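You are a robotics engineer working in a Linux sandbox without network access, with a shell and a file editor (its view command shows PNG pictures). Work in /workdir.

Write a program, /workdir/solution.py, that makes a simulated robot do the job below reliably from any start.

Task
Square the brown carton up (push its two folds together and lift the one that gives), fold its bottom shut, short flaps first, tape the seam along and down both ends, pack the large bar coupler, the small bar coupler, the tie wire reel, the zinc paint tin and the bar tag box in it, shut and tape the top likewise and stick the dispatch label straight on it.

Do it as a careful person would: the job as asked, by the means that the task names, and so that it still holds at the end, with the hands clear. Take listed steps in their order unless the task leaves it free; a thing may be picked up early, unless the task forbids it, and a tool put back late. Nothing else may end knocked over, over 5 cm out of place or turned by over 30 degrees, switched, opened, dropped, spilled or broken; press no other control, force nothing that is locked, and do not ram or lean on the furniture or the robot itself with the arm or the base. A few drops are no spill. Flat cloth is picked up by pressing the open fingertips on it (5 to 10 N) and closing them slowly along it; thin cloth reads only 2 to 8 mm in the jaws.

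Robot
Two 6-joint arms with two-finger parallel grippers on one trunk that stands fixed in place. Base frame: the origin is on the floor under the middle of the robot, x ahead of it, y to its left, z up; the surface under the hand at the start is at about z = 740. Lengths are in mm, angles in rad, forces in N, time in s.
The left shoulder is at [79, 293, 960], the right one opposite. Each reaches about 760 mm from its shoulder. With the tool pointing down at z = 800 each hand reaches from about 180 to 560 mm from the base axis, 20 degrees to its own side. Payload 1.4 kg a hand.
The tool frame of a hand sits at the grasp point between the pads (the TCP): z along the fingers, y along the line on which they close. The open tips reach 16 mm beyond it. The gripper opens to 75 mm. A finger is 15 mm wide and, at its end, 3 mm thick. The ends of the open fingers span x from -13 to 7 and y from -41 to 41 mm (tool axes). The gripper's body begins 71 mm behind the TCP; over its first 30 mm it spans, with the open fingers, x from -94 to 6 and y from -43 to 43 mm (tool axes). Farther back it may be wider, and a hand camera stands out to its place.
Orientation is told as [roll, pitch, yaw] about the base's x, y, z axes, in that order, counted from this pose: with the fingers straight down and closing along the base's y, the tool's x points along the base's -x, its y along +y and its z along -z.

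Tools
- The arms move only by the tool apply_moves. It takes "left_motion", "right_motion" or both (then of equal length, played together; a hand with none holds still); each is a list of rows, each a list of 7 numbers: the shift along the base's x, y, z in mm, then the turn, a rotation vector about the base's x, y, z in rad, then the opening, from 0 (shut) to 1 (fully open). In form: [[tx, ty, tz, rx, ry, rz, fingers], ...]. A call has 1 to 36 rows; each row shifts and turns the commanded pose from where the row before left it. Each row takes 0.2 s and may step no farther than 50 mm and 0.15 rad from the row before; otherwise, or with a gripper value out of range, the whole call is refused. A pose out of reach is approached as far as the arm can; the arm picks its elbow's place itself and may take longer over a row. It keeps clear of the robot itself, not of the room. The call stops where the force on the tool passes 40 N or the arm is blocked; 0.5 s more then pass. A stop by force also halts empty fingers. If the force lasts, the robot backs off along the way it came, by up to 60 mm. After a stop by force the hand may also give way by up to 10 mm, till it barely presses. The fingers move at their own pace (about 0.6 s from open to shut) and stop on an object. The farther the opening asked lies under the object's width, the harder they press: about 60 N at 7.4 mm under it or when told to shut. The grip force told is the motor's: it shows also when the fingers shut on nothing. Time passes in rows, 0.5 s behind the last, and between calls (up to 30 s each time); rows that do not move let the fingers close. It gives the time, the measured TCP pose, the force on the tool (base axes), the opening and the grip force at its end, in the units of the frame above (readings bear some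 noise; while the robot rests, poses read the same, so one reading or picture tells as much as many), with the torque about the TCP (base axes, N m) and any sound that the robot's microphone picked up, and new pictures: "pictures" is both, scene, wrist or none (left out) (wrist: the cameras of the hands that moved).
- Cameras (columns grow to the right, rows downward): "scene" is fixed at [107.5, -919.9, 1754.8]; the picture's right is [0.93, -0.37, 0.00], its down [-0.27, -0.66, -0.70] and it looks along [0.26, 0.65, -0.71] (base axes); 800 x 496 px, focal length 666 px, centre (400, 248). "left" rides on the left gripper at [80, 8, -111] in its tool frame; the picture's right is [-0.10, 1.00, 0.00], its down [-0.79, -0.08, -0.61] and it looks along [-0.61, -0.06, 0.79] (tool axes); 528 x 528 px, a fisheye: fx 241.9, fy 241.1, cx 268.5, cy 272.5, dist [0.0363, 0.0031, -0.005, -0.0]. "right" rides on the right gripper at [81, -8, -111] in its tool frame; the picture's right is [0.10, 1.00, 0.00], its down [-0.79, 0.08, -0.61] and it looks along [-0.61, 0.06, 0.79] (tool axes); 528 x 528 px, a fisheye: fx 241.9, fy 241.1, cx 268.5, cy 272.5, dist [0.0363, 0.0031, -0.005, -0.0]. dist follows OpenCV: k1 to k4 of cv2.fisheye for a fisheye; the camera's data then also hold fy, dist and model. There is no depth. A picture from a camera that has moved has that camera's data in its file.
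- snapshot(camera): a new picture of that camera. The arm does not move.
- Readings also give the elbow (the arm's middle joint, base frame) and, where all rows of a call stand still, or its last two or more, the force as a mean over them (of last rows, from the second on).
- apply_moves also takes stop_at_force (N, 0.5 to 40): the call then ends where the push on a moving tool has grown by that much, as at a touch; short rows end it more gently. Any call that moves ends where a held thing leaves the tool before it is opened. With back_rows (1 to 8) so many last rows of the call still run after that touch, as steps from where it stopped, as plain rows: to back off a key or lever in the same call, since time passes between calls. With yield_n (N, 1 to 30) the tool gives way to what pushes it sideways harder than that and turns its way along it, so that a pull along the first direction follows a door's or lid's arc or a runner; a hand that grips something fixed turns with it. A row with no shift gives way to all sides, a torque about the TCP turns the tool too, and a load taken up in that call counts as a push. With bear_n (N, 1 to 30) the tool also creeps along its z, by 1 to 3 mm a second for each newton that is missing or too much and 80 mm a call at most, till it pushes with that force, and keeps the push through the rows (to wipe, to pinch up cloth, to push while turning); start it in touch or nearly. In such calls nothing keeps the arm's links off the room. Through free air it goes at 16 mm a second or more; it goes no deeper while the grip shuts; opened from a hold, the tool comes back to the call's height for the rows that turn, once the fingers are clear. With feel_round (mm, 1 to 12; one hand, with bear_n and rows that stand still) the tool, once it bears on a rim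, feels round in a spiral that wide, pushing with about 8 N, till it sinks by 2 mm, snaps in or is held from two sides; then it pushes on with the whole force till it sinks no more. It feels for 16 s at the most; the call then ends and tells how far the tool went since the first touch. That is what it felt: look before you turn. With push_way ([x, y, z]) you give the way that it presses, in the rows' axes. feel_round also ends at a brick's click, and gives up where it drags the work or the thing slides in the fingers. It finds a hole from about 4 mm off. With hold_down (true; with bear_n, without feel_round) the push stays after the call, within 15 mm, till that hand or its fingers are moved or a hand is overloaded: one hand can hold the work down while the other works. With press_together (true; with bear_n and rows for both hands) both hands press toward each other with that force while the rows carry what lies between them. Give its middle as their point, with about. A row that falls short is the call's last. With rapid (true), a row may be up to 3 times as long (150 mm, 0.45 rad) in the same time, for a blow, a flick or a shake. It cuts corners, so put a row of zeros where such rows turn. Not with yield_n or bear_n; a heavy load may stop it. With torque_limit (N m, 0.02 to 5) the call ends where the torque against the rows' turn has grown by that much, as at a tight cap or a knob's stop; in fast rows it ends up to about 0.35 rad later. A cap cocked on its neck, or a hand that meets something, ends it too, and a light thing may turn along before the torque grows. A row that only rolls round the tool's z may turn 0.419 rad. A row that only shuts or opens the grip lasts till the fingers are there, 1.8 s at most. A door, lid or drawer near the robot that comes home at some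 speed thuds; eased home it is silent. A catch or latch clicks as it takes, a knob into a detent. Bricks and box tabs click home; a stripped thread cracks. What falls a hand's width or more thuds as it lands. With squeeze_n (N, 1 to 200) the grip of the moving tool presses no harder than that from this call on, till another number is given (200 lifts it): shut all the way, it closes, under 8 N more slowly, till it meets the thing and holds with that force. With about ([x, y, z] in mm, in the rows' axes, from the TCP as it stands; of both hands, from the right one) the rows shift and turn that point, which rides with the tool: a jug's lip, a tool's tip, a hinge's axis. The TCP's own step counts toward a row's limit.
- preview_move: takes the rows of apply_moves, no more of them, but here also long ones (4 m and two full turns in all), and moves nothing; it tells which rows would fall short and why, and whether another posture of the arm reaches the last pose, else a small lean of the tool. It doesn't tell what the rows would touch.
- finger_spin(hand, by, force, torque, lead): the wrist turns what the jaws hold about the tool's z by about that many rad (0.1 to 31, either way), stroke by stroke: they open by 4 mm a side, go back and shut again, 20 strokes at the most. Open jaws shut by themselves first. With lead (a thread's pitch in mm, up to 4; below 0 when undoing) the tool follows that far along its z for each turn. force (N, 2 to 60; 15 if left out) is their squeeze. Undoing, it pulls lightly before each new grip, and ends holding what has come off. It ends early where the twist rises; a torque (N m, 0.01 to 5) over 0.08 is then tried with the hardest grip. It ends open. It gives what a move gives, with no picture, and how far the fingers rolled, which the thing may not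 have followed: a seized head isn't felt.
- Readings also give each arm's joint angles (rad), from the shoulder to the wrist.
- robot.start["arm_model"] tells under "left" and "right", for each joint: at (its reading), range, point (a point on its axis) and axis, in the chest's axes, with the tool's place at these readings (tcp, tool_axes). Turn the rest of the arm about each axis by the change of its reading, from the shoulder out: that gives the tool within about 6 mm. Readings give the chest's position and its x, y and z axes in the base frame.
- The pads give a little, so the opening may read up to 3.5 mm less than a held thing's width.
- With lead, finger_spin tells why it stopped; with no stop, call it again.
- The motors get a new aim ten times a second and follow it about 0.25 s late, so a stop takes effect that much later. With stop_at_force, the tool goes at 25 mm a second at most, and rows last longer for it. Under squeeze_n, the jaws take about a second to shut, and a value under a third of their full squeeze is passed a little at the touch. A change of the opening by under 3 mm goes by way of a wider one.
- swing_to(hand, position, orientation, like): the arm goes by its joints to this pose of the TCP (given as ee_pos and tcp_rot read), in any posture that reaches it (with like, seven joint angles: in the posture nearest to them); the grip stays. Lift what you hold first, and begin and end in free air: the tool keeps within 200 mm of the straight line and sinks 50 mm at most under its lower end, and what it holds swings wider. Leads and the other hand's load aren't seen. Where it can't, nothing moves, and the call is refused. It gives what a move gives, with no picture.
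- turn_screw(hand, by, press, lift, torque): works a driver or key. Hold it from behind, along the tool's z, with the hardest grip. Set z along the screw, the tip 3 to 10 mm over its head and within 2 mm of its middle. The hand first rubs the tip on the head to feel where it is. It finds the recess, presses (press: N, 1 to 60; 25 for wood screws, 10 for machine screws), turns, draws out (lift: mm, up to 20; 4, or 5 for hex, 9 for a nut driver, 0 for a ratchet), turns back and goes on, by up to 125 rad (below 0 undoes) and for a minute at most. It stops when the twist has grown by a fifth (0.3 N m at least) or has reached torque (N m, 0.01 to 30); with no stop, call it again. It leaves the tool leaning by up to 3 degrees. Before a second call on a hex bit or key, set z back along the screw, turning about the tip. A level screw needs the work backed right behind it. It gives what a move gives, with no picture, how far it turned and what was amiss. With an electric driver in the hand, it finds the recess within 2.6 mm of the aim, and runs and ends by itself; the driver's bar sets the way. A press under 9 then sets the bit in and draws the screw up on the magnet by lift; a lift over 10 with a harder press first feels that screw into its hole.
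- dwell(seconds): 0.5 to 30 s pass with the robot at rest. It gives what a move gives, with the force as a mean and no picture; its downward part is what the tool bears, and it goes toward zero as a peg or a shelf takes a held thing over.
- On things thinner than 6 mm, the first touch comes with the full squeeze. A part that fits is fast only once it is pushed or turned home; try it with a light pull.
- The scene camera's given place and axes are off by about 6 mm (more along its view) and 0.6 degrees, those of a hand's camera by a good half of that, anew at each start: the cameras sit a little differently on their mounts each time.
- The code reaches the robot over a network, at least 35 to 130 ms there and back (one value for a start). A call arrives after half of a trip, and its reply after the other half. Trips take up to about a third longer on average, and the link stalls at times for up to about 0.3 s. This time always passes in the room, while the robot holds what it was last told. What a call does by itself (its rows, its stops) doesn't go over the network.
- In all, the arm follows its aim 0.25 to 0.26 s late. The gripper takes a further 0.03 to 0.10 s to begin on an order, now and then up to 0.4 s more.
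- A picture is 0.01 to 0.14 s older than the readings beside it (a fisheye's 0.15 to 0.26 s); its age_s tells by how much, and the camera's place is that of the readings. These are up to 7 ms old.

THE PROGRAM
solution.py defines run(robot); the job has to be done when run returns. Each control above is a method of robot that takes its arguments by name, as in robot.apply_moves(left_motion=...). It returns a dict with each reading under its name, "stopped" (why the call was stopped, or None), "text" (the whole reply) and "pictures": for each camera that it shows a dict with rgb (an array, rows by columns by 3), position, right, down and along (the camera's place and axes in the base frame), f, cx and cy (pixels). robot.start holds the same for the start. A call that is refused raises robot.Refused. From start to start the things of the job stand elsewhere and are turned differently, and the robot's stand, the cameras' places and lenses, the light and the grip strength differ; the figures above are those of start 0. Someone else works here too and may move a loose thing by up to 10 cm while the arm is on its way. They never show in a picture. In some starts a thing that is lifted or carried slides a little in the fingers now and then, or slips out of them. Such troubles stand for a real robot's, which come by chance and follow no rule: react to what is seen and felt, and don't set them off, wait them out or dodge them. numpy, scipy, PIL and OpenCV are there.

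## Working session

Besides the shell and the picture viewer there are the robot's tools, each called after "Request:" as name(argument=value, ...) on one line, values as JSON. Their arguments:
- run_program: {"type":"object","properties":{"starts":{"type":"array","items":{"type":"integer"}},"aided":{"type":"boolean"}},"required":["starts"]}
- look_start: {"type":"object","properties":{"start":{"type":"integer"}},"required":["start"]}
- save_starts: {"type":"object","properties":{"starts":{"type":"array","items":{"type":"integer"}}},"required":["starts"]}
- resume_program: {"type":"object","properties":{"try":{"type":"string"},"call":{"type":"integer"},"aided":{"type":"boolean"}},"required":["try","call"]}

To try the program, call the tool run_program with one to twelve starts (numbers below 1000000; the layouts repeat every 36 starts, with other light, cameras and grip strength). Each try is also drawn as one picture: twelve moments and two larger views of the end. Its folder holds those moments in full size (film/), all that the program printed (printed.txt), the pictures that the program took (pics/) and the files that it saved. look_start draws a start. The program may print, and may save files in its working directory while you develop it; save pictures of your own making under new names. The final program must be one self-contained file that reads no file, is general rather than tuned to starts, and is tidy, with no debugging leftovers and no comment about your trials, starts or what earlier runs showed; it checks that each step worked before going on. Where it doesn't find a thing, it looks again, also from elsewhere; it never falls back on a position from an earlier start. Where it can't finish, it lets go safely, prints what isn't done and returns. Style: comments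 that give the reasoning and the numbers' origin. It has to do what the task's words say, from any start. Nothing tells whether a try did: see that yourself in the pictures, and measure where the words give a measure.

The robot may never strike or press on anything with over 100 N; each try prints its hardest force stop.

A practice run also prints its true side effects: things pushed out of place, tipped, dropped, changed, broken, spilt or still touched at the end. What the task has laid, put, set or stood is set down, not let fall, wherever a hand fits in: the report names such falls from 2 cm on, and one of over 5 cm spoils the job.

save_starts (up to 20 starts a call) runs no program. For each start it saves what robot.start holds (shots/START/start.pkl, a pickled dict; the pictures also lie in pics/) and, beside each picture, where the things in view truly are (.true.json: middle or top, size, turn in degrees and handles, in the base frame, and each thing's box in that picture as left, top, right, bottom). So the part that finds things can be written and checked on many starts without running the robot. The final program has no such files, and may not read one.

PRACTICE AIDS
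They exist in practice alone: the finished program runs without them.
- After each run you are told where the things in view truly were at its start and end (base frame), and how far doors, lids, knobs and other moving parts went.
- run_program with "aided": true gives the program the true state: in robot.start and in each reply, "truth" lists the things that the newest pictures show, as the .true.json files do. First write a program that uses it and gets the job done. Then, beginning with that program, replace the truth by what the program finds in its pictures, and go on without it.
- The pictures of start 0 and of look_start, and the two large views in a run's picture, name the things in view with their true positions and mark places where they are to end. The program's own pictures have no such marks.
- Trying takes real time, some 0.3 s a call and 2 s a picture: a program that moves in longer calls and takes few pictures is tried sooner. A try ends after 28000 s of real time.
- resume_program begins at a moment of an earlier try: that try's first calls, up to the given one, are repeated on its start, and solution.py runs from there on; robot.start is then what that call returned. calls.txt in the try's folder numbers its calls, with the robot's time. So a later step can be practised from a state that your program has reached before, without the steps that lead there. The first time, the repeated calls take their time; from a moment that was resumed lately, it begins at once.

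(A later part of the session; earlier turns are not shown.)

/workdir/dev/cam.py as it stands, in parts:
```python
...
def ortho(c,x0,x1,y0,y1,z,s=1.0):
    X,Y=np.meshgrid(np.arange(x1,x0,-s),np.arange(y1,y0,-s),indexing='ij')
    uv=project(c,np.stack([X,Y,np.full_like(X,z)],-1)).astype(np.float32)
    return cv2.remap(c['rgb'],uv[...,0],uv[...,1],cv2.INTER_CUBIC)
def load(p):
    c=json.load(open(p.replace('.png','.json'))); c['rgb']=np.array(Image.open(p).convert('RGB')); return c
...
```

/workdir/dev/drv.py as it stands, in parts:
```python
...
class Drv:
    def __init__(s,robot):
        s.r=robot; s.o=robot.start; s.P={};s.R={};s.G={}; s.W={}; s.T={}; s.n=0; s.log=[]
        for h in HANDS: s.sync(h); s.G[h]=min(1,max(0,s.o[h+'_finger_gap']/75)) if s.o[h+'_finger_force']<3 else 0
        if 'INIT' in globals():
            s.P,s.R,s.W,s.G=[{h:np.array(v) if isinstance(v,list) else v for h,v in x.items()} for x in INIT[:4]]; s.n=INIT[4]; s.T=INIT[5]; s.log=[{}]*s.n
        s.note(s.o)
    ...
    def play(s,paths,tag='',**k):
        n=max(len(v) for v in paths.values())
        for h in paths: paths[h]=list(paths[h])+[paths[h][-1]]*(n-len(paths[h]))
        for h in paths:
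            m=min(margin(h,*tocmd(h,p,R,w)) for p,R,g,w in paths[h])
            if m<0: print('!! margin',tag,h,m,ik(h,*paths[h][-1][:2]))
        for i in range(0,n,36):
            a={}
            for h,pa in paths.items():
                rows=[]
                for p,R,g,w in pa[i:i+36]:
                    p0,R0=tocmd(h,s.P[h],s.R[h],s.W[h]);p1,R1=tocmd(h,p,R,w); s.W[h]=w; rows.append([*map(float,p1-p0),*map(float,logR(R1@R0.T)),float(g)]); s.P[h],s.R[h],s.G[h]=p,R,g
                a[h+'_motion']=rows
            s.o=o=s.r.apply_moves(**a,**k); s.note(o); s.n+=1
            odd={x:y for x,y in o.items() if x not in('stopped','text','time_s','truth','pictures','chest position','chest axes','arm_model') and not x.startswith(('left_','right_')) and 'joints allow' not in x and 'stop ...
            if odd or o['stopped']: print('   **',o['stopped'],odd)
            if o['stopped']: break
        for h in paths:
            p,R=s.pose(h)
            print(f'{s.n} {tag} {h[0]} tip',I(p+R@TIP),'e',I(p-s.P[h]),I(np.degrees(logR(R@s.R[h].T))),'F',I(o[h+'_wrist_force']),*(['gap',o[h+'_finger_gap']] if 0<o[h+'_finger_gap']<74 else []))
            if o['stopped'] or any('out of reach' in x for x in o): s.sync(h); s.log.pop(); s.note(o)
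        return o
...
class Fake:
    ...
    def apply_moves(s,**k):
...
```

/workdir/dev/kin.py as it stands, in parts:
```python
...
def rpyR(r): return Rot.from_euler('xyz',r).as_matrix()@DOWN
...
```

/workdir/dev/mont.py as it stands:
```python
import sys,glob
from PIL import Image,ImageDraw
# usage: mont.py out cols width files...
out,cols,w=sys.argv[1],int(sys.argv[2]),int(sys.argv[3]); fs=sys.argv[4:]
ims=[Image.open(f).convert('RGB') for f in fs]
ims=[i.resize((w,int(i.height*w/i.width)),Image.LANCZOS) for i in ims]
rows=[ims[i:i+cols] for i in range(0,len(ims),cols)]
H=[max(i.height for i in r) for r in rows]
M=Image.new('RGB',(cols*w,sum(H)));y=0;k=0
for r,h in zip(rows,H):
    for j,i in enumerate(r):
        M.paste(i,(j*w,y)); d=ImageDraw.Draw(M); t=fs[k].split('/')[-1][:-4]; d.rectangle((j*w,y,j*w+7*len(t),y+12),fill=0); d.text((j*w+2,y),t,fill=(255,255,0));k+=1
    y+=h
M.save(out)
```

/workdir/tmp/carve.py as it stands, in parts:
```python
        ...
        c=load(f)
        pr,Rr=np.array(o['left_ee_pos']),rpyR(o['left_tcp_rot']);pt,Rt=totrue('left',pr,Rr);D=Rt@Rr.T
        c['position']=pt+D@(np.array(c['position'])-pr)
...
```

```bash
mkdir -p /workdir/src; cd /workdir/src
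cat > 00_head.py <<'E'
"""Erect, tape, pack, shut and label the brown carton with two light arms.

The arms are soft and read their own poses badly, so the program

* first calibrates both arms and all cameras on the outline of the flat carton,
* keeps a model of everything on the bench, which it fits to new pictures before it touches a
  thing and after each step, to see whether the step worked,
* asks for forces rather than positions wherever a hand presses on something.

Lengths are in mm, forces in N and torques in N m. Joint angles and rotation vectors are in rad,
all other angles in degrees. Sizes of the things and of the hand were measured in pictures.
"""
import itertools
import math
from dataclasses import dataclass, field, replace

import cv2
import numpy as np
from scipy.ndimage import gaussian_filter1d
from scipy.spatial.transform import Rotation

cv2.setNumThreads(1)

BENCH = 740.0  # height of the bench top, as the task gives it


class Setback(Exception):
    """A move or a step did not come out as it should."""
E
cat > 10_geometry.py <<'E'
# ---------------------------------------------------------------------------------------------
# Geometry
# ---------------------------------------------------------------------------------------------

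def vec(*values):
    return np.array(values, float)


ZERO, UP = vec(0, 0, 0), vec(0, 0, 1)
DOWNWARD = np.diag([-1.0, 1.0, -1.0])  # the tool's axes at roll = pitch = yaw = 0


def sin(degrees):
    return math.sin(math.radians(degrees))


def cos(degrees):
    return math.cos(math.radians(degrees))


def norm(v):
    return np.linalg.norm(v, axis=-1)


def unit(v):
    return v / (norm(v)[..., None] + 1e-12)


def bearing(v):
    return math.degrees(math.atan2(v[1], v[0]))


def wrap(degrees, period=360):
    return (degrees + period / 2) % period - period / 2


def about(axis, radians):
    """Rotation matrices about the x (0), y (1) or z (2) axis, for one angle or for many."""
    i, j = (axis + 1) % 3, (axis + 2) % 3
    m = np.zeros(np.shape(radians) + (3, 3))
    m[..., axis, axis] = 1
    m[..., i, i] = m[..., j, j] = np.cos(radians)
    m[..., j, i] = np.sin(radians)
    m[..., i, j] = -m[..., j, i]
    return m


def rx(degrees):
    return about(0, math.radians(degrees))


def ry(degrees):
    return about(1, math.radians(degrees))


def rz(degrees):
    return about(2, math.radians(degrees))


def rotation(vector):
    return Rotation.from_rotvec(vector).as_matrix()


def turn_between(old, new):
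    """The rotation vector, in base axes, that takes the axes `old` to `new`."""
    return Rotation.from_matrix(new @ np.swapaxes(old, -1, -2)).as_rotvec()


def pointing(heading, dip, roll=0.0):
    """Tool axes with the fingers `dip` below level; at roll 0 the camera hangs under the hand."""
    return rz(heading) @ ry(dip - 90) @ DOWNWARD @ rz(roll)


@dataclass(frozen=True)
class Frame:
    origin: np.ndarray
    axes: np.ndarray

    def __call__(self, x, y, z):
        return self.origin + self.axes @ vec(x, y, z)

    def world(self, points):
        return self.origin + points @ self.axes.T

    def local(self, points):
        return (points - self.origin) @ self.axes

    def child(self, origin, axes=np.eye(3)):
        return Frame(self(*origin), self.axes @ axes)
E
cat > 20_arm.py <<'E'
# ---------------------------------------------------------------------------------------------
# The arms
# ---------------------------------------------------------------------------------------------

# Link lengths and joint ranges follow from robot.start["arm_model"].
UPPER_ARM, FOREARM, FOREARM_BEND, WRIST, HAND, CRANK = 264.0, 252.24, 0.2402, 74.0, 166.2, 44.1
JOINT_MIN = vec(-2.583, -1.535, FOREARM_BEND + 0.1, -1.535, 0.035, -2.059)
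JOINT_MAX = vec(3.019, 2.059, 3.054, 1.535, 3.106, 2.059)
STIFFNESS = vec(80, 80, 80, 10, 10, 10)  # N m per rad between a joint's command and its reading
LINK_WEIGHTS = (14.4, 9.6, 4.6, 9.8)  # upper arm, forearm, wrist and hand; only their ratio counts
FLEX_SHARE = vec(0, 0.3, 0.6, 1, 0, 0)  # the thinner a link, the more it bends unseen per N m
FULL_GAP = 75.0
TIP = vec(-1, 0, 16)  # the middle of the fingers' ends, in the tool frame

# What the readings do not show, and its likely size: six joint offsets, shift and tilt of the
# arm's foot, shift and tilt of the camera on the hand, and the links' flex (rad per N m).
FAULT_SPREAD = np.r_[[0.05] * 6, [8] * 3, [0.004] * 3, [2.5] * 3, [0.005] * 3, 0.0015]
USUAL_FAULTS = np.r_[np.zeros(18), 0.003]

# One finger as rows of balls: (z, thickness, radius, x of each ball), in the tool frame.
FINGER_ROWS = ((13, 3, 3.5, (-1,)), (5, 4, 4.5, (-8, 1)), (-5, 6, 5.5, (-16, -6, 4)),
               (-18, 12, 8, (-27, -12, 3)), (-34, 21, 11.5, (-41, -20, 0)),
               (-55, 30, 15, (-77, -53, -29, -5)))
FINGERS = np.array([(x, side * (thick - r), z, r, side) for z, thick, r, xs in FINGER_ROWS
                    for x in xs for side in (-1, 1)])
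PAD_BALLS = 12  # so many of the first balls make up the pads, which are meant to touch things
# The rest of the hand: slide plate, crank, motor, camera rod and camera.
HAND_BODY = np.array([(x, y, -78, 15) for x in (-80, -56, -32, -8) for y in (-29, 29)]
                     + [(-80, 0, -76, 15), (-8, 0, -76, 15), (-78, 0, -95, 14)]
                     + [(-CRANK, 0, z, 31) for z in (-105, -135, -166)]
                     + [(x, 0, -117, 9) for x in (-4, 16, 36, 56)] + [(85, 8, -117, 18)], float)
BOX_CORNERS = np.array(list(itertools.product((-1, 1), repeat=3)), float)


@dataclass(frozen=True)
class Aim:
    """Where the point `at` of the tool is to be, and what the hand is to exert there."""
    point: np.ndarray
    axes: np.ndarray
    gap: float = 0.0
    force: np.ndarray = field(default_factory=ZERO.copy)
    at: np.ndarray = field(default_factory=TIP.copy)
    torque: np.ndarray = field(default_factory=ZERO.copy)

    @property
    def tool(self):
        return Frame(self.point - self.axes @ self.at, self.axes)

    def but(self, **changes):
        return replace(self, **changes)

    def shifted(self, step):
        return self.but(point=self.point + step)

    def eased(self):
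        return self.but(force=ZERO, torque=ZERO)

    def back(self, distance):
        """The same pose drawn back along the fingers, without force."""
        return self.eased().shifted(-distance * self.axes[:, 2])

    def toward(self, goal, shares):
        """Aims on the straight way to `goal`."""
        start, turn = self.tool(*goal.at), turn_between(self.axes, goal.axes)
        return [goal.but(point=start + s * (goal.point - start),
                         axes=rotation(s * turn) @ self.axes,
                         force=self.force + s * (goal.force - self.force),
                         torque=self.torque + s * (goal.torque - self.torque)) for s in shares]


@dataclass(frozen=True)
class Load:
    """A thing in a hand: its frame and the balls that cover it, both in the tool frame."""
    name: str
    frame: Frame
    balls: np.ndarray
    weight: float
    centre: np.ndarray


class Posture:
    """The links of an arm at joint angles `q` (one row of six for each posture)."""

    def __init__(self, side, q):
        column, pitch = about(2, -side * q[:, 0]), q[:, 1] + q[:, 2]
        self.foot = np.broadcast_to(vec(60, 300 * side, 960), (len(q), 3))
        self.shoulder = self.foot + 20 * column[..., 0]
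        self.elbow = self.shoulder + UPPER_ARM * (column @ about(1, q[:, 1]))[..., 2]
        self.wrist = self.elbow + FOREARM * (column @ about(1, pitch - FOREARM_BEND))[..., 2]
        self.forearm_root = self.elbow - 60 * (column @ about(1, pitch))[..., 0]
        self.wrist_axes = column @ about(1, pitch + q[:, 3])
        self.knuckle = self.wrist + WRIST * self.wrist_axes[..., 2]
        self.axes = (self.wrist_axes @ about(0, -side * (q[:, 4] - math.pi / 2))
                     @ about(2, -side * q[:, 5]))
        self.tcp = self.knuckle + self.axes @ vec(CRANK, 0, HAND)
        self.pivots = np.stack([self.foot, self.shoulder, self.elbow, self.wrist,
                                self.knuckle, self.knuckle], 1)
        self.hinges = np.stack([-side * column[..., 2]] + [column[..., 1]] * 3
                               + [-side * self.wrist_axes[..., 0], -side * self.axes[..., 2]], 1)

    def torques(self, points, forces, torques=ZERO):
        """The joint torques with which the arm exerts these forces at these points."""
        moments = np.cross(points[:, None] - self.pivots, forces[..., None, :]) / 1000
        return ((moments + torques[..., None, :]) * self.hinges).sum(-1)

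    def own_weight(self):
        """The joint torques that hold the arm itself up."""
        middles = ((self.shoulder + self.elbow) / 2, (self.elbow + self.wrist) / 2,
                   0.2 * self.wrist + 0.8 * self.knuckle, self.knuckle + 56 * self.axes[..., 2])
        return sum(self.torques(middle, weight * UP) * (np.arange(6) <= last)
                   for middle, weight, last in zip(middles, LINK_WEIGHTS, (1, 2, 3, 5)))


class Arm:
    """One arm. All poses and joint angles are true ones unless they are called `read`."""

    def __init__(self, name):
        self.name = name
        self.side = 1 if name == "left" else -1
        self.faults = USUAL_FAULTS.copy()
        self.aim = None  # what it was last asked for
        self.sent = None  # the command that the robot holds for it, in read coordinates
        self.adrift = False  # a stop has reset that command, so it is known only roughly
        self.effort = np.zeros(6)  # joint torques asked for beyond the arm's own weight
        self.trim = np.zeros(6)  # what is added to the command to make up for friction
        self.read = np.zeros(6)
        self.gap = FULL_GAP
        self.load = None

    def inverse(self, tcp, axes):
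        """Joint angles for many poses, and how far (rad) each keeps from the joints' ends."""
        knuckle = tcp - axes @ vec(CRANK, 0, HAND) - vec(60, 300 * self.side, 960)
        azimuth = np.arctan2(knuckle[:, 1], knuckle[:, 0])
        local = about(2, -azimuth) @ axes
        pitch = (np.arctan2(local[:, 0, 2], local[:, 2, 2]) + 0.8) % (2 * math.pi) - 0.8
        lean = -np.arcsin(np.clip(local[:, 1, 2], -1, 1))
        local = about(0, -lean) @ about(1, -pitch) @ local
        roll = np.arctan2(local[:, 1, 0], local[:, 0, 0])
        out = norm(knuckle[:, :2]) - 20 - WRIST * np.sin(pitch)
        up = knuckle[:, 2] - WRIST * np.cos(pitch)
        stretch = (out ** 2 + up ** 2 - UPPER_ARM ** 2 - FOREARM ** 2) / (2 * UPPER_ARM * FOREARM)
        bend = np.arccos(np.clip(stretch, -1, 1))
        lift = np.arctan2(out, up) - np.arctan2(FOREARM * np.sin(bend),
                                                UPPER_ARM + FOREARM * np.cos(bend))
        elbow = bend + FOREARM_BEND
        q = np.stack([-self.side * azimuth, lift, elbow, pitch - lift - elbow,
                      math.pi / 2 - self.side * lean, -self.side * roll], 1)
        return q, np.minimum(q - JOINT_MIN, JOINT_MAX - q).min(1) - np.maximum(stretch - 1, 0)

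    def footing(self, faults=None):
        """The frame in which the ideal arm stands: shifted and tilted about its foot."""
        faults = self.faults if faults is None else faults
        foot, tilt = vec(60, 300 * self.side, 960), rotation(faults[9:12])
        return Frame(foot + faults[6:9] - tilt @ foot, tilt)

    def solve(self, aims):
        footing = self.footing()
        axes = np.array([aim.axes for aim in aims])
        tcp = np.array([aim.point - aim.axes @ aim.at for aim in aims])
        return self.inverse(footing.local(tcp), footing.axes.T @ axes)

    def efforts(self, q, aims):
        """The joint torques that carry the load and exert what the aims ask for."""
        posture = Posture(self.side, q)
        effort = posture.torques(*(np.array([getattr(aim, part) for aim in aims])
                                   for part in ("point", "force", "torque")))
        if self.load:
            effort += posture.torques(posture.tcp + posture.axes @ self.load.centre,
                                      self.load.weight * UP)
        return effort

    def strain(self, q, effort):
        return -FLEX_SHARE * (Posture(self.side, q).own_weight() + effort)

    def commands(self, q, effort):
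        """Read joint angles to command so that the soft arm gets to `q` and exerts `effort`."""
        return q - self.faults[:6] - self.faults[18] * self.strain(q, effort) + effort / STIFFNESS

    def true_joints(self, read=None, effort=None, faults=None):
        read = self.read[None] if read is None else read
        effort = self.effort[None] if effort is None else effort
        faults = self.faults if faults is None else faults
        return read + faults[:6] + faults[18] * self.strain(read, effort)

    def tools(self, q, faults=None):
        posture, footing = Posture(self.side, q), self.footing(faults)
        return [footing.child(tcp, axes) for tcp, axes in zip(posture.tcp, posture.axes)]

    @property
    def tool(self):
        """Where the tool is now."""
        return self.tools(self.true_joints())[0]

    @property
    def lag(self):
        """How far the point that was last aimed with is from its aim."""
        return self.tool(*self.aim.at) - self.aim.point

    def balls(self, q, gaps):
        """Balls (x, y, z, radius) that cover the hand with its load, and the arm's links."""
        posture, footing = Posture(self.side, q), self.footing()
        parts = [FINGERS[:, :4], HAND_BODY * vec(1, self.side, 1, 1)]
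        hand = np.tile(np.vstack(parts + ([self.load.balls] if self.load else [])), (len(q), 1, 1))
        hand[:, :len(FINGERS), 1] += np.reshape(gaps, (-1, 1)) / 2 * FINGERS[:, 4]
        hand[..., :3] = posture.tcp[:, None] + hand[..., :3] @ np.swapaxes(posture.axes, 1, 2)
        outward = -posture.wrist_axes[..., 0]
        links = [(posture.shoulder + s * (posture.elbow - posture.shoulder), 46)
                 for s in (0, 0.2, 0.4, 0.6, 0.8, 1)]
        links += [(posture.forearm_root + s * (posture.wrist - posture.forearm_root), 38)
                  for s in (0, 0.2, 0.4, 0.6, 0.8, 1)]
        links += [((posture.wrist + posture.knuckle) / 2 + 30 * outward, 38),
                  (posture.knuckle + 48 * outward, 36)]
        links = np.stack([np.c_[centre, np.full(len(q), r)] for centre, r in links], 1)
        for group in (hand, links):
            group[..., :3] = footing.world(group[..., :3])
        return hand, links
E
cat > 30_things.py <<'E'
# ---------------------------------------------------------------------------------------------
# The things on the bench
# ---------------------------------------------------------------------------------------------

@dataclass(frozen=True)
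class Prism:
    """A convex outline (anticlockwise, in the frame's x and y) drawn out to +-`half` along z."""
    name: str
    frame: Frame
    outline: np.ndarray
    half: float

    @property
    def extent(self):
        return np.r_[np.abs(self.outline).max(0), self.half]

    def distance(self, points):
        """From the points to the box, or for a round outline the cylinder, that holds it."""
        local = self.frame.local(points)
        if len(self.outline) > 8:
            beyond = np.stack([norm(local[..., :2]), np.abs(local[..., 2])], -1) - self.extent[1:]
        else:
            beyond = np.abs(local) - self.extent
        return norm(np.maximum(beyond, 0)) + np.minimum(beyond.max(-1), 0)


def block(name, frame, size):
    corners = np.array([(1, 1), (-1, 1), (-1, -1), (1, -1)]) * vec(*size[:2]) / 2
    return Prism(name, frame, corners, size[2] / 2)


def rod(name, frame, diameter, length, sides=20):
    angles = np.arange(sides) * 2 * math.pi / sides
    return Prism(name, frame, diameter / 2 * np.c_[np.cos(angles), np.sin(angles)], length / 2)


LARGE, SMALL, REEL, TIN, TAGS = ("large bar coupler", "small bar coupler", "tie wire reel",
                                 "zinc paint tin", "bar tag box")
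GUN, LABEL, FEEDER = "tape gun", "dispatch label", "label feeder"
# Length, width and height. A thing's own x runs along its length.
SIZES = {LARGE: (60, 37, 32), SMALL: (50, 30, 26), REEL: (56, 56, 30), TIN: (52, 52, 40),
         TAGS: (75, 45, 30), FEEDER: (118, 120, 75), LABEL: (114, 76, 0.4)}
GOODS = (TAGS, LARGE, SMALL, TIN, REEL)
# The gun lies on its side. Its frame is in the middle of the handle, with x toward the nose.
GUN_HEIGHT = 58.0
ROLLER, ROLLER_RADIUS = vec(235, -34, 0), 12.0
TAPE_ROLL = vec(128, 25.5, 0)
LABEL_LEAD = 26.0  # the label's middle lies so far before the feeder's; 24 mm of it stand free
# The robot's own beam and mast.
TRUNK = (block("trunk", Frame(vec(35, 0, 823), np.eye(3)), (250, 900, 60)),
         rod("trunk", Frame(vec(-59, 0, 1300), np.eye(3)), 70, 900))


@dataclass(frozen=True)
class Thing:
    name: str
    x: float
    y: float
    yaw: float
    foot: float = BENCH

    @property
    def frame(self):
        height = GUN_HEIGHT if self.name == GUN else SIZES[self.name][2]
        return Frame(vec(self.x, self.y, self.foot + height / 2), rz(self.yaw))

    def prisms(self, frame=None):
        name, frame = self.name, frame or self.frame
        if name == GUN:
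            return [block(name, frame, (128, 22, 30)),
                    rod(name, frame.child(TAPE_ROLL), 108, 50),
                    rod(name, frame.child(ROLLER), 2 * ROLLER_RADIUS, 54),
                    block(name, frame.child((205, -14, 0)), (70, 30, 50))]
        length, width, height = SIZES[name]
        if name in (LARGE, SMALL):  # hexagonal bars lying on a flat
            return [rod(name, frame.child(ZERO, rz(90) @ rx(90)), width, length, 6)]
        if name in (REEL, TIN):
            return [rod(name, frame, width, height)]
        return [block(name, frame, SIZES[name])]


LENGTH, WIDTH, CARD, FLAP = 240.0, 170.0, 3.5, 86.0  # inside sizes, card thickness, flap depth
LONG_RIM, SHORT_RIM = 50.5, 47.0  # from the walls' middle to the long and short flaps' creases
SIDES = ("left", "right", "near", "far")
OPEN, SHUT = (0.0,) * 4, (90.0,) * 4


@dataclass(frozen=True)
class Carton:
    """The carton. Its frame is in the middle of the four walls: x to the far long wall, y to the
    left end and z out of the upper mouth. When it is `lying`, that mouth faces the robot and the
    far wall is on top. `corner` is 2 degrees when it is flat and 90 when it is square."""
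    x: float
    y: float
    yaw: float
    lying: bool = True
    corner: float = 2.0
    upper: tuple = OPEN  # how far the flaps are folded in, in the order of SIDES
    lower: tuple = OPEN
    name = "carton"

    @property
    def frame(self):
        if self.lying:
            height = CARD + WIDTH / 2 * sin(self.corner)
        else:
            height = LONG_RIM + max(CARD / 2, FLAP * cos(min(self.lower[2:])))
        return Frame(vec(self.x, self.y, BENCH + height), rz(self.yaw) @ ry(-90 * self.lying))

    def wall(self, side):
        """The frame in the middle of a wall: x out of the carton, y along the wall, z as ours."""
        across = vec(sin(self.corner), -cos(self.corner), 0)
        middle, heading = {"left": (vec(0, LENGTH / 2, 0), self.corner),
                           "right": (vec(0, -LENGTH / 2, 0), self.corner + 180),
                           "near": (-WIDTH / 2 * across, 180), "far": (WIDTH / 2 * across, 0)}[side]
        return self.frame.child(middle, rz(heading)).child((CARD / 2, 0, 0))

    def flap(self, side, angle, end=1):
        """The frame in the middle of a flap's crease: x out of its outer face, z to its edge."""
        rim = SHORT_RIM if side in SIDES[:2] else LONG_RIM
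        return self.wall(side).child((0, 0, end * rim), rx(90 - 90 * end) @ ry(-angle))

    def prisms(self):
        parts = []
        for i, side in enumerate(SIDES):
            span, rim = (WIDTH, SHORT_RIM) if i < 2 else (LENGTH, LONG_RIM)
            parts.append(block(f"carton {side} wall", self.wall(side), (CARD, span, 2 * rim)))
            for end, word, angles in ((1, "upper", self.upper), (-1, "lower", self.lower)):
                middle = self.flap(side, angles[i], end).child((0, 0, FLAP / 2))
                parts.append(block(f"carton {word} {side} flap", middle, (CARD, span - 6, FLAP)))
        return parts
E
cat > 40_motion.py <<'E'
# ---------------------------------------------------------------------------------------------
# Moving
# ---------------------------------------------------------------------------------------------

ROW_TIME, ROWS_PER_CALL = 0.2, 36
ROW_SHIFT, ROW_TURN = 45.0, 0.135  # nine tenths of what apply_moves allows in one row
FAR = 80.0  # clearances beyond this are all alike
ROBOT_BERTH = 15.0  # the robot refuses poses that come near itself, so keep further from it


class Halted(Setback):
    """The robot ended a call early."""


class Rig:
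    """The robot and what is known of the things around it."""

    def __init__(self, robot):
        self.robot = robot
        self.arms = self.left, self.right = Arm("left"), Arm("right")
        self.things = {}  # by name; a thing that is in a hand is that arm's load instead
        self.fixtures = []  # other shapes to keep clear of
        self.random = np.random.default_rng(0)
        self.heard = []
        self.take(robot.start)
        for arm in self.arms:
            self.reset(arm, arm.gap)

    @property
    def carton(self):
        return self.things[Carton.name]

    def note(self, thing):
        self.things[thing.name] = thing
        return thing

    def other(self, arm):
        return self.right if arm is self.left else self.left

    def take(self, reply):
        """Take over the readings of a reply."""
        for arm in self.arms:
            axes = Rotation.from_euler("xyz", reply[arm.name + "_tcp_rot"]).as_matrix() @ DOWNWARD
            arm.read = arm.inverse(vec(*reply[arm.name + "_ee_pos"])[None], axes[None])[0][0]
            arm.gap = float(reply[arm.name + "_finger_gap"])
        if reply.get("heard"):
            self.heard.append(str(reply["heard"]))

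    def reset(self, arm, gap):
        """The robot's command for this arm is where the arm stands."""
        arm.sent, arm.effort, arm.trim = arm.read, np.zeros(6), np.zeros(6)
        arm.aim = Aim(arm.tool(*TIP), arm.tool.axes, min(gap, FULL_GAP))

    # -- clearance ------------------------------------------------------------------------------

    def obstacles(self, ignore=()):
        shapes = [prism for thing in self.things.values() for prism in thing.prisms()]
        return [shape for shape in shapes + self.fixtures if not shape.name.startswith(ignore)]

    def gauge(self, arm, ignore=(), touch=(), beside=True):
        """A function of joint angles and gaps that tells how much room the arm has there.

        Shapes whose names begin as in `ignore` do not count, those in `touch` (and the "bench")
        do not count for the pads. `beside` is the other arm's aim; True takes it where it is and
        False leaves it out."""
        shapes = [(shape, 0) for shape in self.obstacles(ignore)]
        shapes += [(shape, ROBOT_BERTH) for shape in TRUNK]
        bounds = [shape.frame.world(BOX_CORNERS * shape.extent) for shape, _ in shapes]
        other = self.other(arm)
        if beside:
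            aim = other.aim if beside is True else beside
            others = np.concatenate(other.balls(other.solve([aim])[0], aim.gap), 1)[0]
            others = others[others[:, 3] > 7]

        def between(first, second):
            """The least distance between two sets of balls, for each posture."""
            a, b = first[..., :3] - vec(400, 0, 900), second[..., :3] - vec(400, 0, 900)
            squares = ((a ** 2).sum(-1)[..., None] + (b ** 2).sum(-1)[..., None, :]
                       - 2 * a @ np.swapaxes(b, -1, -2))
            apart = np.sqrt(np.maximum(squares, 0)) - first[..., 3:] - second[..., None, :, 3]
            return apart.min((1, 2))

        def room(q, gaps):
            hand, links = arm.balls(q, np.maximum(gaps, arm.gap) if arm.load else gaps)
            balls = np.concatenate([hand, links[:, 3:]], 1)
            pads = np.arange(balls.shape[1]) < PAD_BALLS
            pads[len(FINGERS) + len(HAND_BODY):hand.shape[1]] = True  # the load touches, too
            free = np.minimum(balls[..., 2] - balls[..., 3] - BENCH, FAR)
            if "bench" in touch:
                free[:, pads] = FAR
            low, high = balls[..., :3] - balls[..., 3:] - FAR, balls[..., :3] + balls[..., 3:] + FAR
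            for (shape, berth), corners in zip(shapes, bounds):
                near = ((high > corners.min(0)) & (low < corners.max(0))).all(-1)
                if shape.name.startswith(touch):
                    near[:, pads] = False
                if near.any():
                    some = balls[near]
                    free[near] = np.minimum(free[near],
                                            shape.distance(some[:, :3]) - some[:, 3] - berth)
            stout = balls[0, :, 3] > 7
            free = np.minimum(free.min(1), between(hand[:, stout[:hand.shape[1]]], links[:, :10]))
            if beside:
                free = np.minimum(free, between(balls[:, stout], others) - ROBOT_BERTH)
            return free
        return room

    def rate(self, arm, ways, enough=20.0, **rules):
        """For each way (a list of aims) the least room on it, up to `enough`. Nearness to the
        joints' ends counts alike: 0.1 rad is worth 10 mm."""
        aims = [aim for way in ways for aim in way]
        q, _ = arm.solve(aims)
        command = arm.commands(q, arm.efforts(q, aims))
        spare = np.minimum(command - JOINT_MIN, JOINT_MAX - command).min(1)
        spare = np.minimum(spare, arm.solve(aims)[1] + 0.05)
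        starts = np.cumsum([0] + [len(way) for way in ways[:-1]])
        scores = np.minimum(100 * spare - 1000 * np.maximum(0.03 - spare, 0), enough)
        reachable = np.minimum.reduceat(scores, starts) > 0
        check = np.flatnonzero(np.repeat(reachable, [len(way) for way in ways]))
        gaps, room = np.array([aim.gap for aim in aims]), self.gauge(arm, **rules)
        for chunk in np.array_split(check, len(check) // 300 + 1):
            if len(chunk):
                scores[chunk] = np.minimum(scores[chunk], room(q[chunk], gaps[chunk]))
        return np.minimum.reduceat(scores, starts) - 100 * ~reachable

    def best(self, arm, make, choices, cost=None, least=0.0, **rules):
        """The choice for which make(*choice) is the roomiest way, less its cost (in mm)."""
        choices = list(choices)
        scores = self.rate(arm, [make(*choice) for choice in choices], **rules)
        costs = np.array([cost(*choice) if cost else 0 for choice in choices])
        if scores.max() < least:
            raise Setback(f"the {arm.name} hand has no room ({scores.max():.0f} mm at best)")
        return choices[int(np.argmax(np.where(scores >= least, scores - costs, -np.inf)))]

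    # -- playing rows ---------------------------------------------------------------------------

    def play(self, tracks, **options):
        """Send tracks {arm: (joint angles, efforts, gaps)} of equal length as rows."""
        commands = {arm: np.vstack([arm.sent, arm.commands(q, effort) + arm.trim])
                    for arm, (q, effort, _) in tracks.items()}
        # Cut up any step that would be too long for one row.
        parts = 1
        for arm, command in commands.items():
            posture = Posture(arm.side, command)
            parts = np.maximum(parts, np.ceil(np.maximum(
                norm(np.diff(posture.tcp, axis=0)) / (ROW_SHIFT + 2),
                norm(turn_between(posture.axes[:-1], posture.axes[1:])) / (ROW_TURN + 0.005))))
        times = np.r_[0, np.concatenate([i + np.arange(1, n + 1) / n for i, n in enumerate(parts)])]
        steps = np.ceil(times[1:]).astype(int) - 1
        rows = {}
        for arm, command in commands.items():
            fine = np.stack([np.interp(times, np.arange(len(command)), c) for c in command.T], 1)
            posture = Posture(arm.side, fine)
            rows[arm] = np.c_[np.diff(posture.tcp, axis=0),
                              turn_between(posture.axes[:-1], posture.axes[1:]),
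                              np.clip(tracks[arm][2][steps] / FULL_GAP, 0, 1)]
        for chunk in np.array_split(np.arange(len(steps)), math.ceil(len(steps) / ROWS_PER_CALL)):
            self.send({arm: rows[arm][chunk] for arm in rows}, **options)
        for arm, command in commands.items():
            arm.sent, arm.effort = command[-1], tracks[arm][1][-1]

    def send(self, rows, **options):
        motions = {arm.name + "_motion": np.round(part, 6).tolist() for arm, part in rows.items()}
        try:
            reply = self.robot.apply_moves(**motions, **options)
            trouble = reply["stopped"] or next(
                (f"{key}: {reply[key]}" for key in reply if "out of reach" in key), None)
            self.take(reply)
        except self.robot.Refused as refusal:
            trouble = f"refused: {refusal}"
        if trouble:  # this sets the commands of both hands back to where they are
            for arm in self.arms:
                holding = arm.load or (arm.aim.gap == 0 and arm.gap < 8)
                self.reset(arm, 0.0 if holding else arm.gap)
                arm.adrift = True
            raise Halted(trouble)

    def move(self, ways, speed=80.0, **options):
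        """Lead the hands along straight lines through their aims, {arm: aims}, in step."""
        last = {arm: arm.aim for arm in ways}
        samples = {arm: [] for arm in ways}
        for i in range(max(map(len, ways.values()))):
            goals = {arm: way[min(i, len(way) - 1)] for arm, way in ways.items()}
            # A turn counts as the way of a point 120 mm out, a change of force as the 5 mm
            # per N by which the arm gives.
            length = max(max(norm(goal.point - last[arm].tool(*goal.at)),
                             120 * norm(turn_between(last[arm].axes, goal.axes)),
                             5 * norm(goal.force - last[arm].force)) for arm, goal in goals.items())
            count = max(1, math.ceil(length / (speed * ROW_TIME)))
            for arm, goal in goals.items():
                samples[arm] += last[arm].toward(goal, np.arange(1, count + 1) / count)
            last = goals
        tracks = {}
        for arm, aims in samples.items():
            q, spare = arm.solve(aims)
            if spare.min() < -0.1:
                raise Setback(f"the {arm.name} hand cannot reach")
            tracks[arm] = q, arm.efforts(q, aims), np.array([aim.gap for aim in aims])
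        self.play(tracks, **options)
        for arm in ways:
            arm.aim = last[arm]

    def grip(self, arm, gap, **options):
        """Work the fingers alone; such a row lasts until they are there."""
        self.send({arm: np.array([[0] * 6 + [gap / FULL_GAP]] * 2)}, **options)
        arm.aim = arm.aim.but(gap=gap)

    def settle(self, *arms, within=1.5):
        """In free air, add to the commands what friction has kept the joints from doing."""
        for _ in range(2):
            late = [arm for arm in arms if norm(arm.lag) > within]
            if not late:
                return
            for arm in late:
                missing = arm.solve([arm.aim])[0][0] - arm.true_joints()[0]
                arm.trim = np.clip(arm.trim + 0.8 * missing, -0.04, 0.04)
            self.move({arm: [arm.aim] for arm in late})

    # -- free travel ----------------------------------------------------------------------------

    def route(self, arm, goal, berth, **rules):
        """Corner postures of a free way to `goal`: two random trees, then cut short."""
        ends = arm.solve([arm.aim, goal])[0]
        gap, room = max(arm.aim.gap, goal.gap), self.gauge(arm, **rules)
        tight = np.minimum(room(ends, gap), berth) - 1.5

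        def free(a, b):
            """Near a tight end the way need only be as roomy as that end."""
            q = np.linspace(a, b, int(np.abs(b - a) @ vec(25, 25, 20, 12, 9, 5)) + 2)
            need = (tight + 30 * norm(q[:, None] - ends)).min(1)
            return (room(q, gap) >= np.minimum(need, berth)).all()

        if free(*ends):
            return ends
        slack = vec(0.5, 0.7, 0.7, 0.8, 0.6, 0.6)
        low = np.maximum(ends.min(0) - slack, JOINT_MIN + arm.faults[:6] + 0.1)
        high = np.minimum(ends.max(0) + slack, JOINT_MAX + arm.faults[:6] - 0.1)
        trees = [[[ends[0]]], [[ends[1]]]]  # each tree is a list of ways from its root
        for turn in range(900):
            tree, facing = trees[turn % 2], trees[1 - turn % 2]
            target = self.random.uniform(low, high)
            way = min(tree, key=lambda w: norm(w[-1] - target))
            new = way[-1] + unit(target - way[-1]) * min(norm(target - way[-1]),
                                                         self.random.uniform(0.1, 0.7))
            if not free(way[-1], new):
                continue
            tree.append(way + [new])
            rest = min(facing, key=lambda w: norm(w[-1] - new))
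            if free(new, rest[-1]):
                corners = (way + [new] + rest[::-1])[::1 - 2 * (turn % 2)]
                break
        else:
            raise Setback(f"the {arm.name} arm finds no free way")
        for _ in range(25):
            i, j = sorted(self.random.choice(len(corners) - 1, 2, replace=False))
            a, b = (corners[k] + self.random.random() * (corners[k + 1] - corners[k])
                    for k in (i, j))
            if free(a, b):
                corners = corners[:i + 1] + [a, b] + corners[j + 1:]
        return np.array(corners)

    def travel(self, goals, berth=25.0, pace=1.0, ignore=()):
        """Bring the hands to their goals, {arm: aim}, through free air: together if they then
        keep apart, else one after the other."""
        if len(goals) == 2:
            try:
                routes = {arm: self.route(arm, goal, berth, ignore=ignore, beside=False)
                          for arm, goal in goals.items()}
                tracks = self.paced(routes, pace)
                left, right = (np.concatenate(arm.balls(tracks[arm], FULL_GAP), 1)
                               for arm in self.arms)
                apart = (norm(left[:, :, None, :3] - right[:, None, :, :3])
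                         - left[:, :, None, 3] - right[:, None, :, 3]).min((1, 2))
                if apart.min() >= min(berth + ROBOT_BERTH, apart[0] - 2, apart[-1] - 2):
                    return self.follow(tracks, goals)
            except Setback:
                pass
            first = max(goals, key=lambda arm: self.rate(arm, [[goals[arm]]], enough=FAR)[0])
            for arm in (first, self.other(first)):
                self.travel({arm: goals[arm]}, berth, pace, ignore)
            return None
        routes = {arm: self.route(arm, goal, berth, ignore=ignore) for arm, goal in goals.items()}
        return self.follow(self.paced(routes, pace), goals)

    @staticmethod
    def paced(routes, pace):
        """The routes cut into equally many rows, with a gentle start and end."""
        fine, clocks = {}, {}
        for arm, corners in routes.items():
            fine[arm] = np.vstack([np.linspace(a, b, 12) for a, b in zip(corners, corners[1:])])
            posture = Posture(arm.side, fine[arm])
            clocks[arm] = np.r_[0, np.cumsum(1e-6 + np.maximum.reduce([
                norm(np.diff(posture.tcp, axis=0)) / ROW_SHIFT,
                norm(turn_between(posture.axes[:-1], posture.axes[1:])) / ROW_TURN,
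                np.abs(np.diff(fine[arm], axis=0)).max(1) / 0.2]))]
        count = math.ceil(max(clock[-1] for clock in clocks.values()) / pace)
        shares = np.r_[np.arange(count) + 0.6, count] / count
        return {arm: np.stack([np.interp(shares * clock[-1], clock, q) for q in fine[arm].T], 1)
                for arm, clock in clocks.items()}

    def follow(self, tracks, goals):
        for arm in tracks:
            arm.trim = np.zeros(6)
        self.play({arm: (q, arm.efforts(q, [goals[arm].eased()] * len(q)),
                         np.full(len(q), goals[arm].gap)) for arm, q in tracks.items()})
        for arm, goal in goals.items():
            arm.aim = goal.eased()
            if arm.adrift:
                self.anchor(arm)

    def anchor(self, arm):
        """Rows are relative, so after a stop tell the robot the command outright."""
        posture = Posture(arm.side, arm.sent[None])
        angles = Rotation.from_matrix(posture.axes[0] @ DOWNWARD).as_euler("xyz")
        try:
            self.take(self.robot.swing_to(hand=arm.name, position=posture.tcp[0].tolist(),
                                          orientation=angles.tolist(),
                                          like=np.insert(arm.sent, 2, 0).tolist()))
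            arm.adrift = False
        except self.robot.Refused:
            pass
E
```

```text
(no output)
```

```bash
cd /workdir; python3 - <<'P'
import pickle,numpy as np
s=pickle.load(open('shots/4/start.pkl','rb'))
print({k:(v if k not in('pictures','text','arm_model') else '...') for k,v in s.items()})
print({k:v for k,v in s['pictures']['left'].items() if k!='rgb'}); print({k:v for k,v in s['pictures']['scene'].items() if k!='rgb'})
L=pickle.load(open('runs/050_start4/log.pkl','rb')); print(L[4].keys())
import sys; sys.path.insert(0,'dev'); from kin import *
for i in range(0,36,5):
    s=pickle.load(open(f'shots/{i}/start.pkl','rb'));c=s['pictures']['right'];R=rpyR(s['right_tcp_rot']);print(R.T@(np.array(c['position'])-s['right_ee_pos']),(R.T@c['along']).round(3),c['f'],s['chest position'],s['pictures']['scene']['f'])
P
cd shots; python3 ../dev/mont.py ../tmp/a.png 6 330 $(for i in 1 3 7 12 13 16 20 23 27 29 32 35; do echo $i/pics/000_scene.png; done) $(for i in 1 3 7 12 13 16 20 23 27 29 32 35; do echo $i/pics/000_left.png; done)
```

```text
{'stopped': None, 'text': '...', 'time_s': 0.0, 'left_ee_pos': [355.4, 171.0, 958.6], 'left_tcp_rot': [-0.009, 0.0, -0.002], 'left_wrist_force': [-0.5, 0.9, -0.6], 'left_ft_torque': [0.02, -0.03, -0.02], 'left_finger_gap': 75.0, 'left_finger_force': 0.1, 'left_joint angles': [0.36, 0.351, 0.0, 1.497, 1.292, 1.564, 0.36], 'left_elbow': [164.0, 261.1, 1208.1], 'right_ee_pos': [255.1, -93.7, 1012.6], 'right_tcp_rot': [0.009, 0.002, 0.002], 'right_wrist_force': [0.5, 0.5, -1.2], 'right_ft_torque': [0.0, 0.0, 0.01], 'right_finger_gap': 75.0, 'right_finger_force': 0.1, 'right_joint angles': [0.707, 0.169, 0.0, 1.511, 1.456, 1.564, 0.707], 'right_elbow': [109.0, -258.0, 1220.0], 'chest position': [0.0, -0.1, 960.1], 'chest axes':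 [[1.0, 0.0, 0.0], [0.0, 1.0, 0.0], [0.0, 0.0, 1.0]], 'pictures': '...', 'arm_model': '...'}
{'position': array([ 275.3,  179.5, 1069.7]), 'right': array([ 0.1   ,  0.995 , -0.0094]), 'down': array([ 0.7878, -0.0735,  0.6115]), 'along': array([ 0.6077, -0.0685, -0.7912]), 'f': 241.9, 'cx': 268.5, 'cy': 272.5, 'fy': 241.1, 'dist': array([ 0.0363,  0.0031, -0.005 , -0.    ]), 'model': 'fisheye', 'age_s': 0.173}
{'position': array([ 137.7, -348.4, 2116.3]), 'right': array([ 0.7093, -0.7049,  0.    ]), 'down': array([-0.679 , -0.6833, -0.2684]), 'along': array([ 0.1892,  0.1904, -0.9633]), 'f': 681.4, 'cx': 400.0, 'cy': 248.0, 'age_s': 0.044}
dict_keys(['stopped', 'text', 'taken', 'truth', 'drv'])
[  80.96949232   -7.90447274 -110.81791653] [-0.61   0.061  0.79 ] 241.9 [-0.2, -0.2, 959.9] 666.3
[  79.76048276   -8.13036921 -110.67168783] [-0.609  0.059  0.791] 241.9 [0.1, -0.1, 960.1] 671.3
[  80.53635933   -7.80639226 -110.80638549] [-0.609  0.06   0.791] 241.9 [0.0, 0.0, 960.1] 479.1
[  80.679039     -7.78381272 -110.56602066] [-0.609  0.06   0.791] 241.9 [-0.1, -0.0, 960.1] 604.2
[  80.11803979   -7.94223331 -110.87596958] [-0.61   0.061  0.79 ] 241.9 [0.0, 0.1, 960.0] 494.9
[  80.5401026    -7.55885261 -110.73917834] [-0.608  0.058  0.792] 241.9 [-0.0, 0.1, 960.1] 571.5
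[  80.5320386    -8.15769677 -110.5924172 ] [-0.609  0.062  0.79 ] 241.9 [0.0, -0.1, 959.8] 509.0
[  80.2394798    -8.02570961 -110.43470408] [-0.61  0.06  0.79] 241.9 [-0.0, -0.3, 960.0] 527.9
```

View /workdir/tmp/a.png

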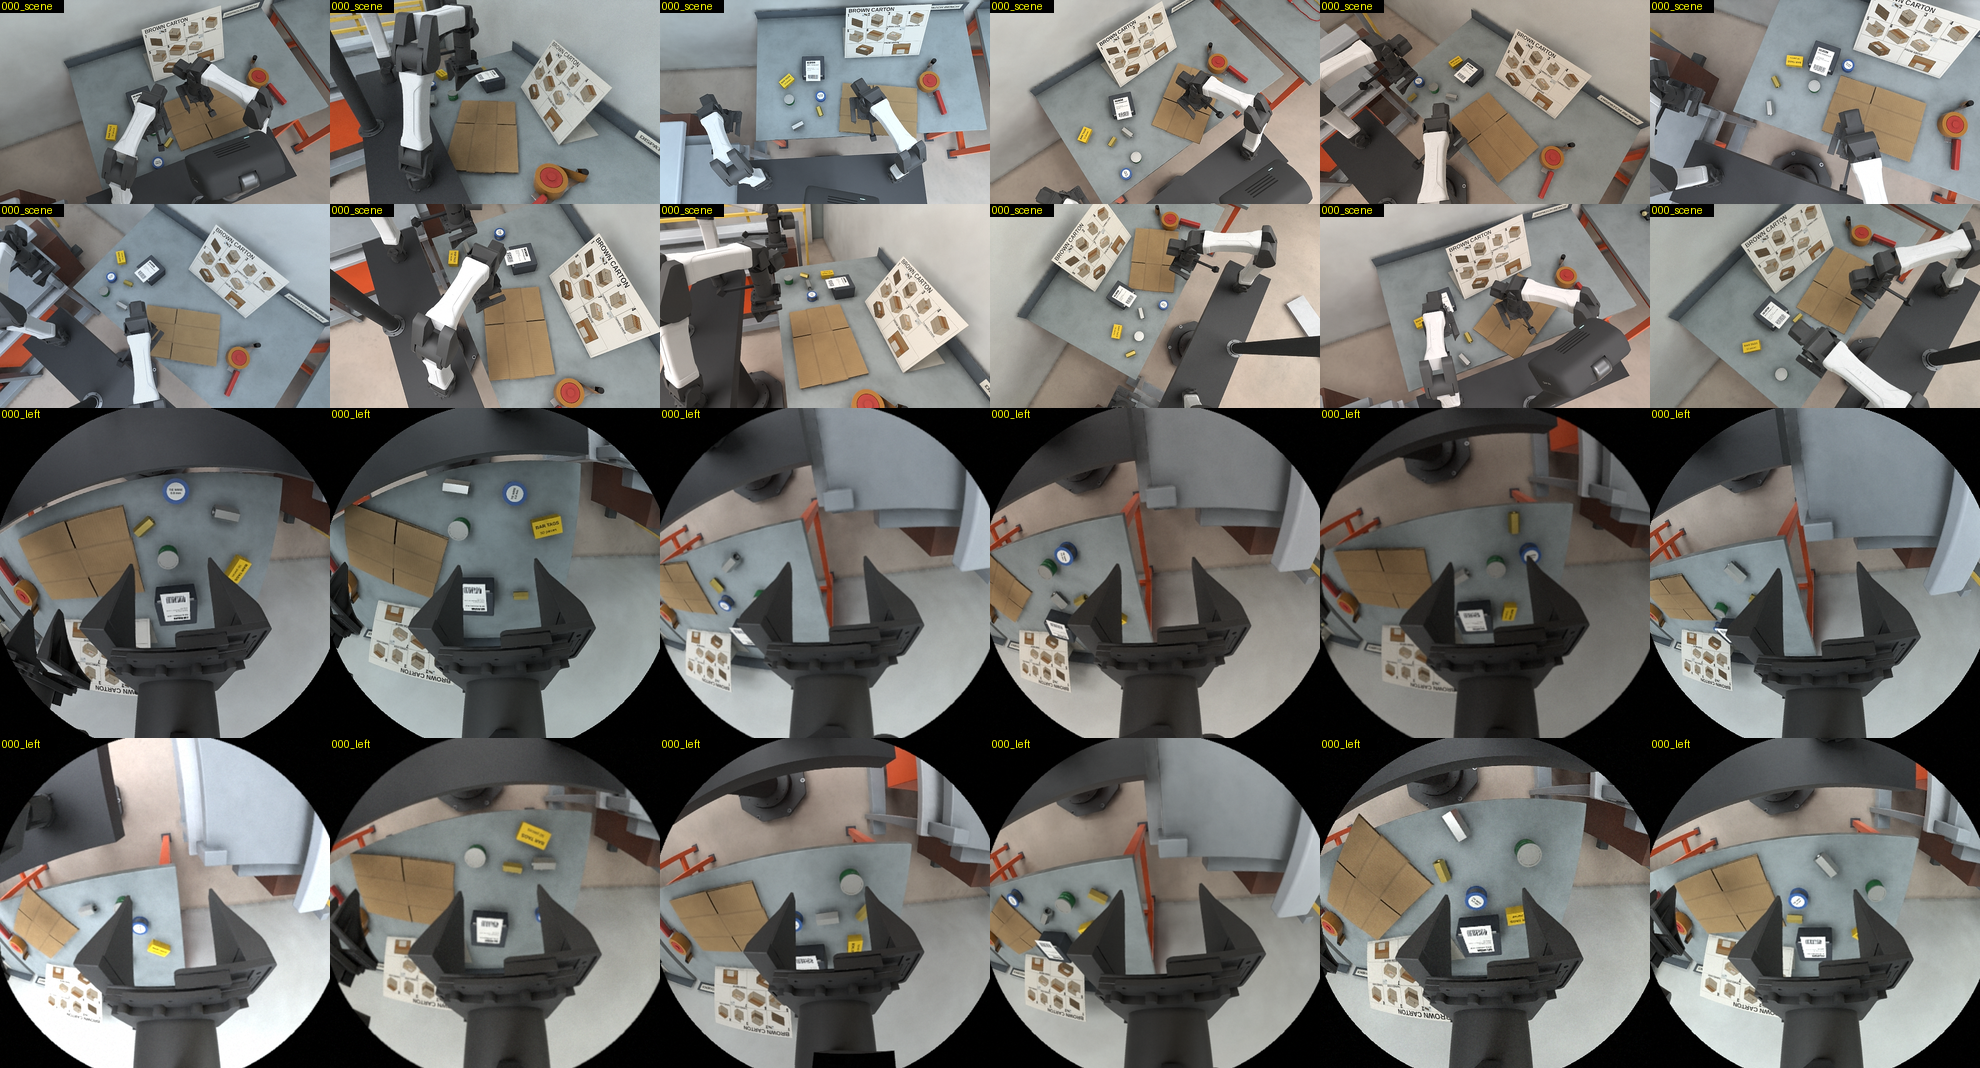

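```bash
cd /workdir; cat > tmp/col.py <<'P'
import sys; sys.path.insert(0,'dev')
from cam import *
from kin import *
import matplotlib; matplotlib.use('Agg'); import matplotlib.pyplot as plt
fig,ax=plt.subplots(1,3,figsize=(19,7));A=[];B=[]
for s in range(36):
  for n in('scene','left','right'):
    c=load(f'shots/{s}/pics/000_{n}.png');im=ortho(c,150,700,-700,350,750,4).reshape(-1,3).astype(float)
    l=np.log(im+8);f=np.c_[l[:,0]-l[:,2],l[:,1]-(l[:,0]+l[:,2])/2,l.mean(1)]
    k=(f[:,0]>-.45)&(f[:,0]<.05)&(im.mean(1)>85)&(im.max(1)<250)
    b=np.median(f[k],0);b=np.median(f[k&(abs(f-b)<[.04,.03,.2]).all(1)],0);B.append(b);A.append((f-b)[im.max(1)>12][::5])
A=np.vstack(A);B=np.array(B)
from matplotlib.colors import LogNorm
ax[0].hist2d(A[:,0],A[:,1],200,[[-1.2,2.2],[-.8,.9]],norm=LogNorm());ax[1].hist2d(A[:,0],A[:,2],200,[[-1.2,2.2],[-2,.8]],norm=LogNorm());ax[2].scatter(B[:,0],B[:,1],c=B[:,2]);
for a in ax:a.grid()
plt.tight_layout();plt.savefig('tmp/a.png',dpi=80)
P
python3 tmp/col.py
```

```text
Traceback (most recent call last):
  File "/workdir/tmp/col.py", line 4, in <module>
    import matplotlib; matplotlib.use('Agg'); import matplotlib.pyplot as plt
    ^^^^^^^^^^^^^^^^^
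ModuleNotFoundError: No module named 'matplotlib'
```

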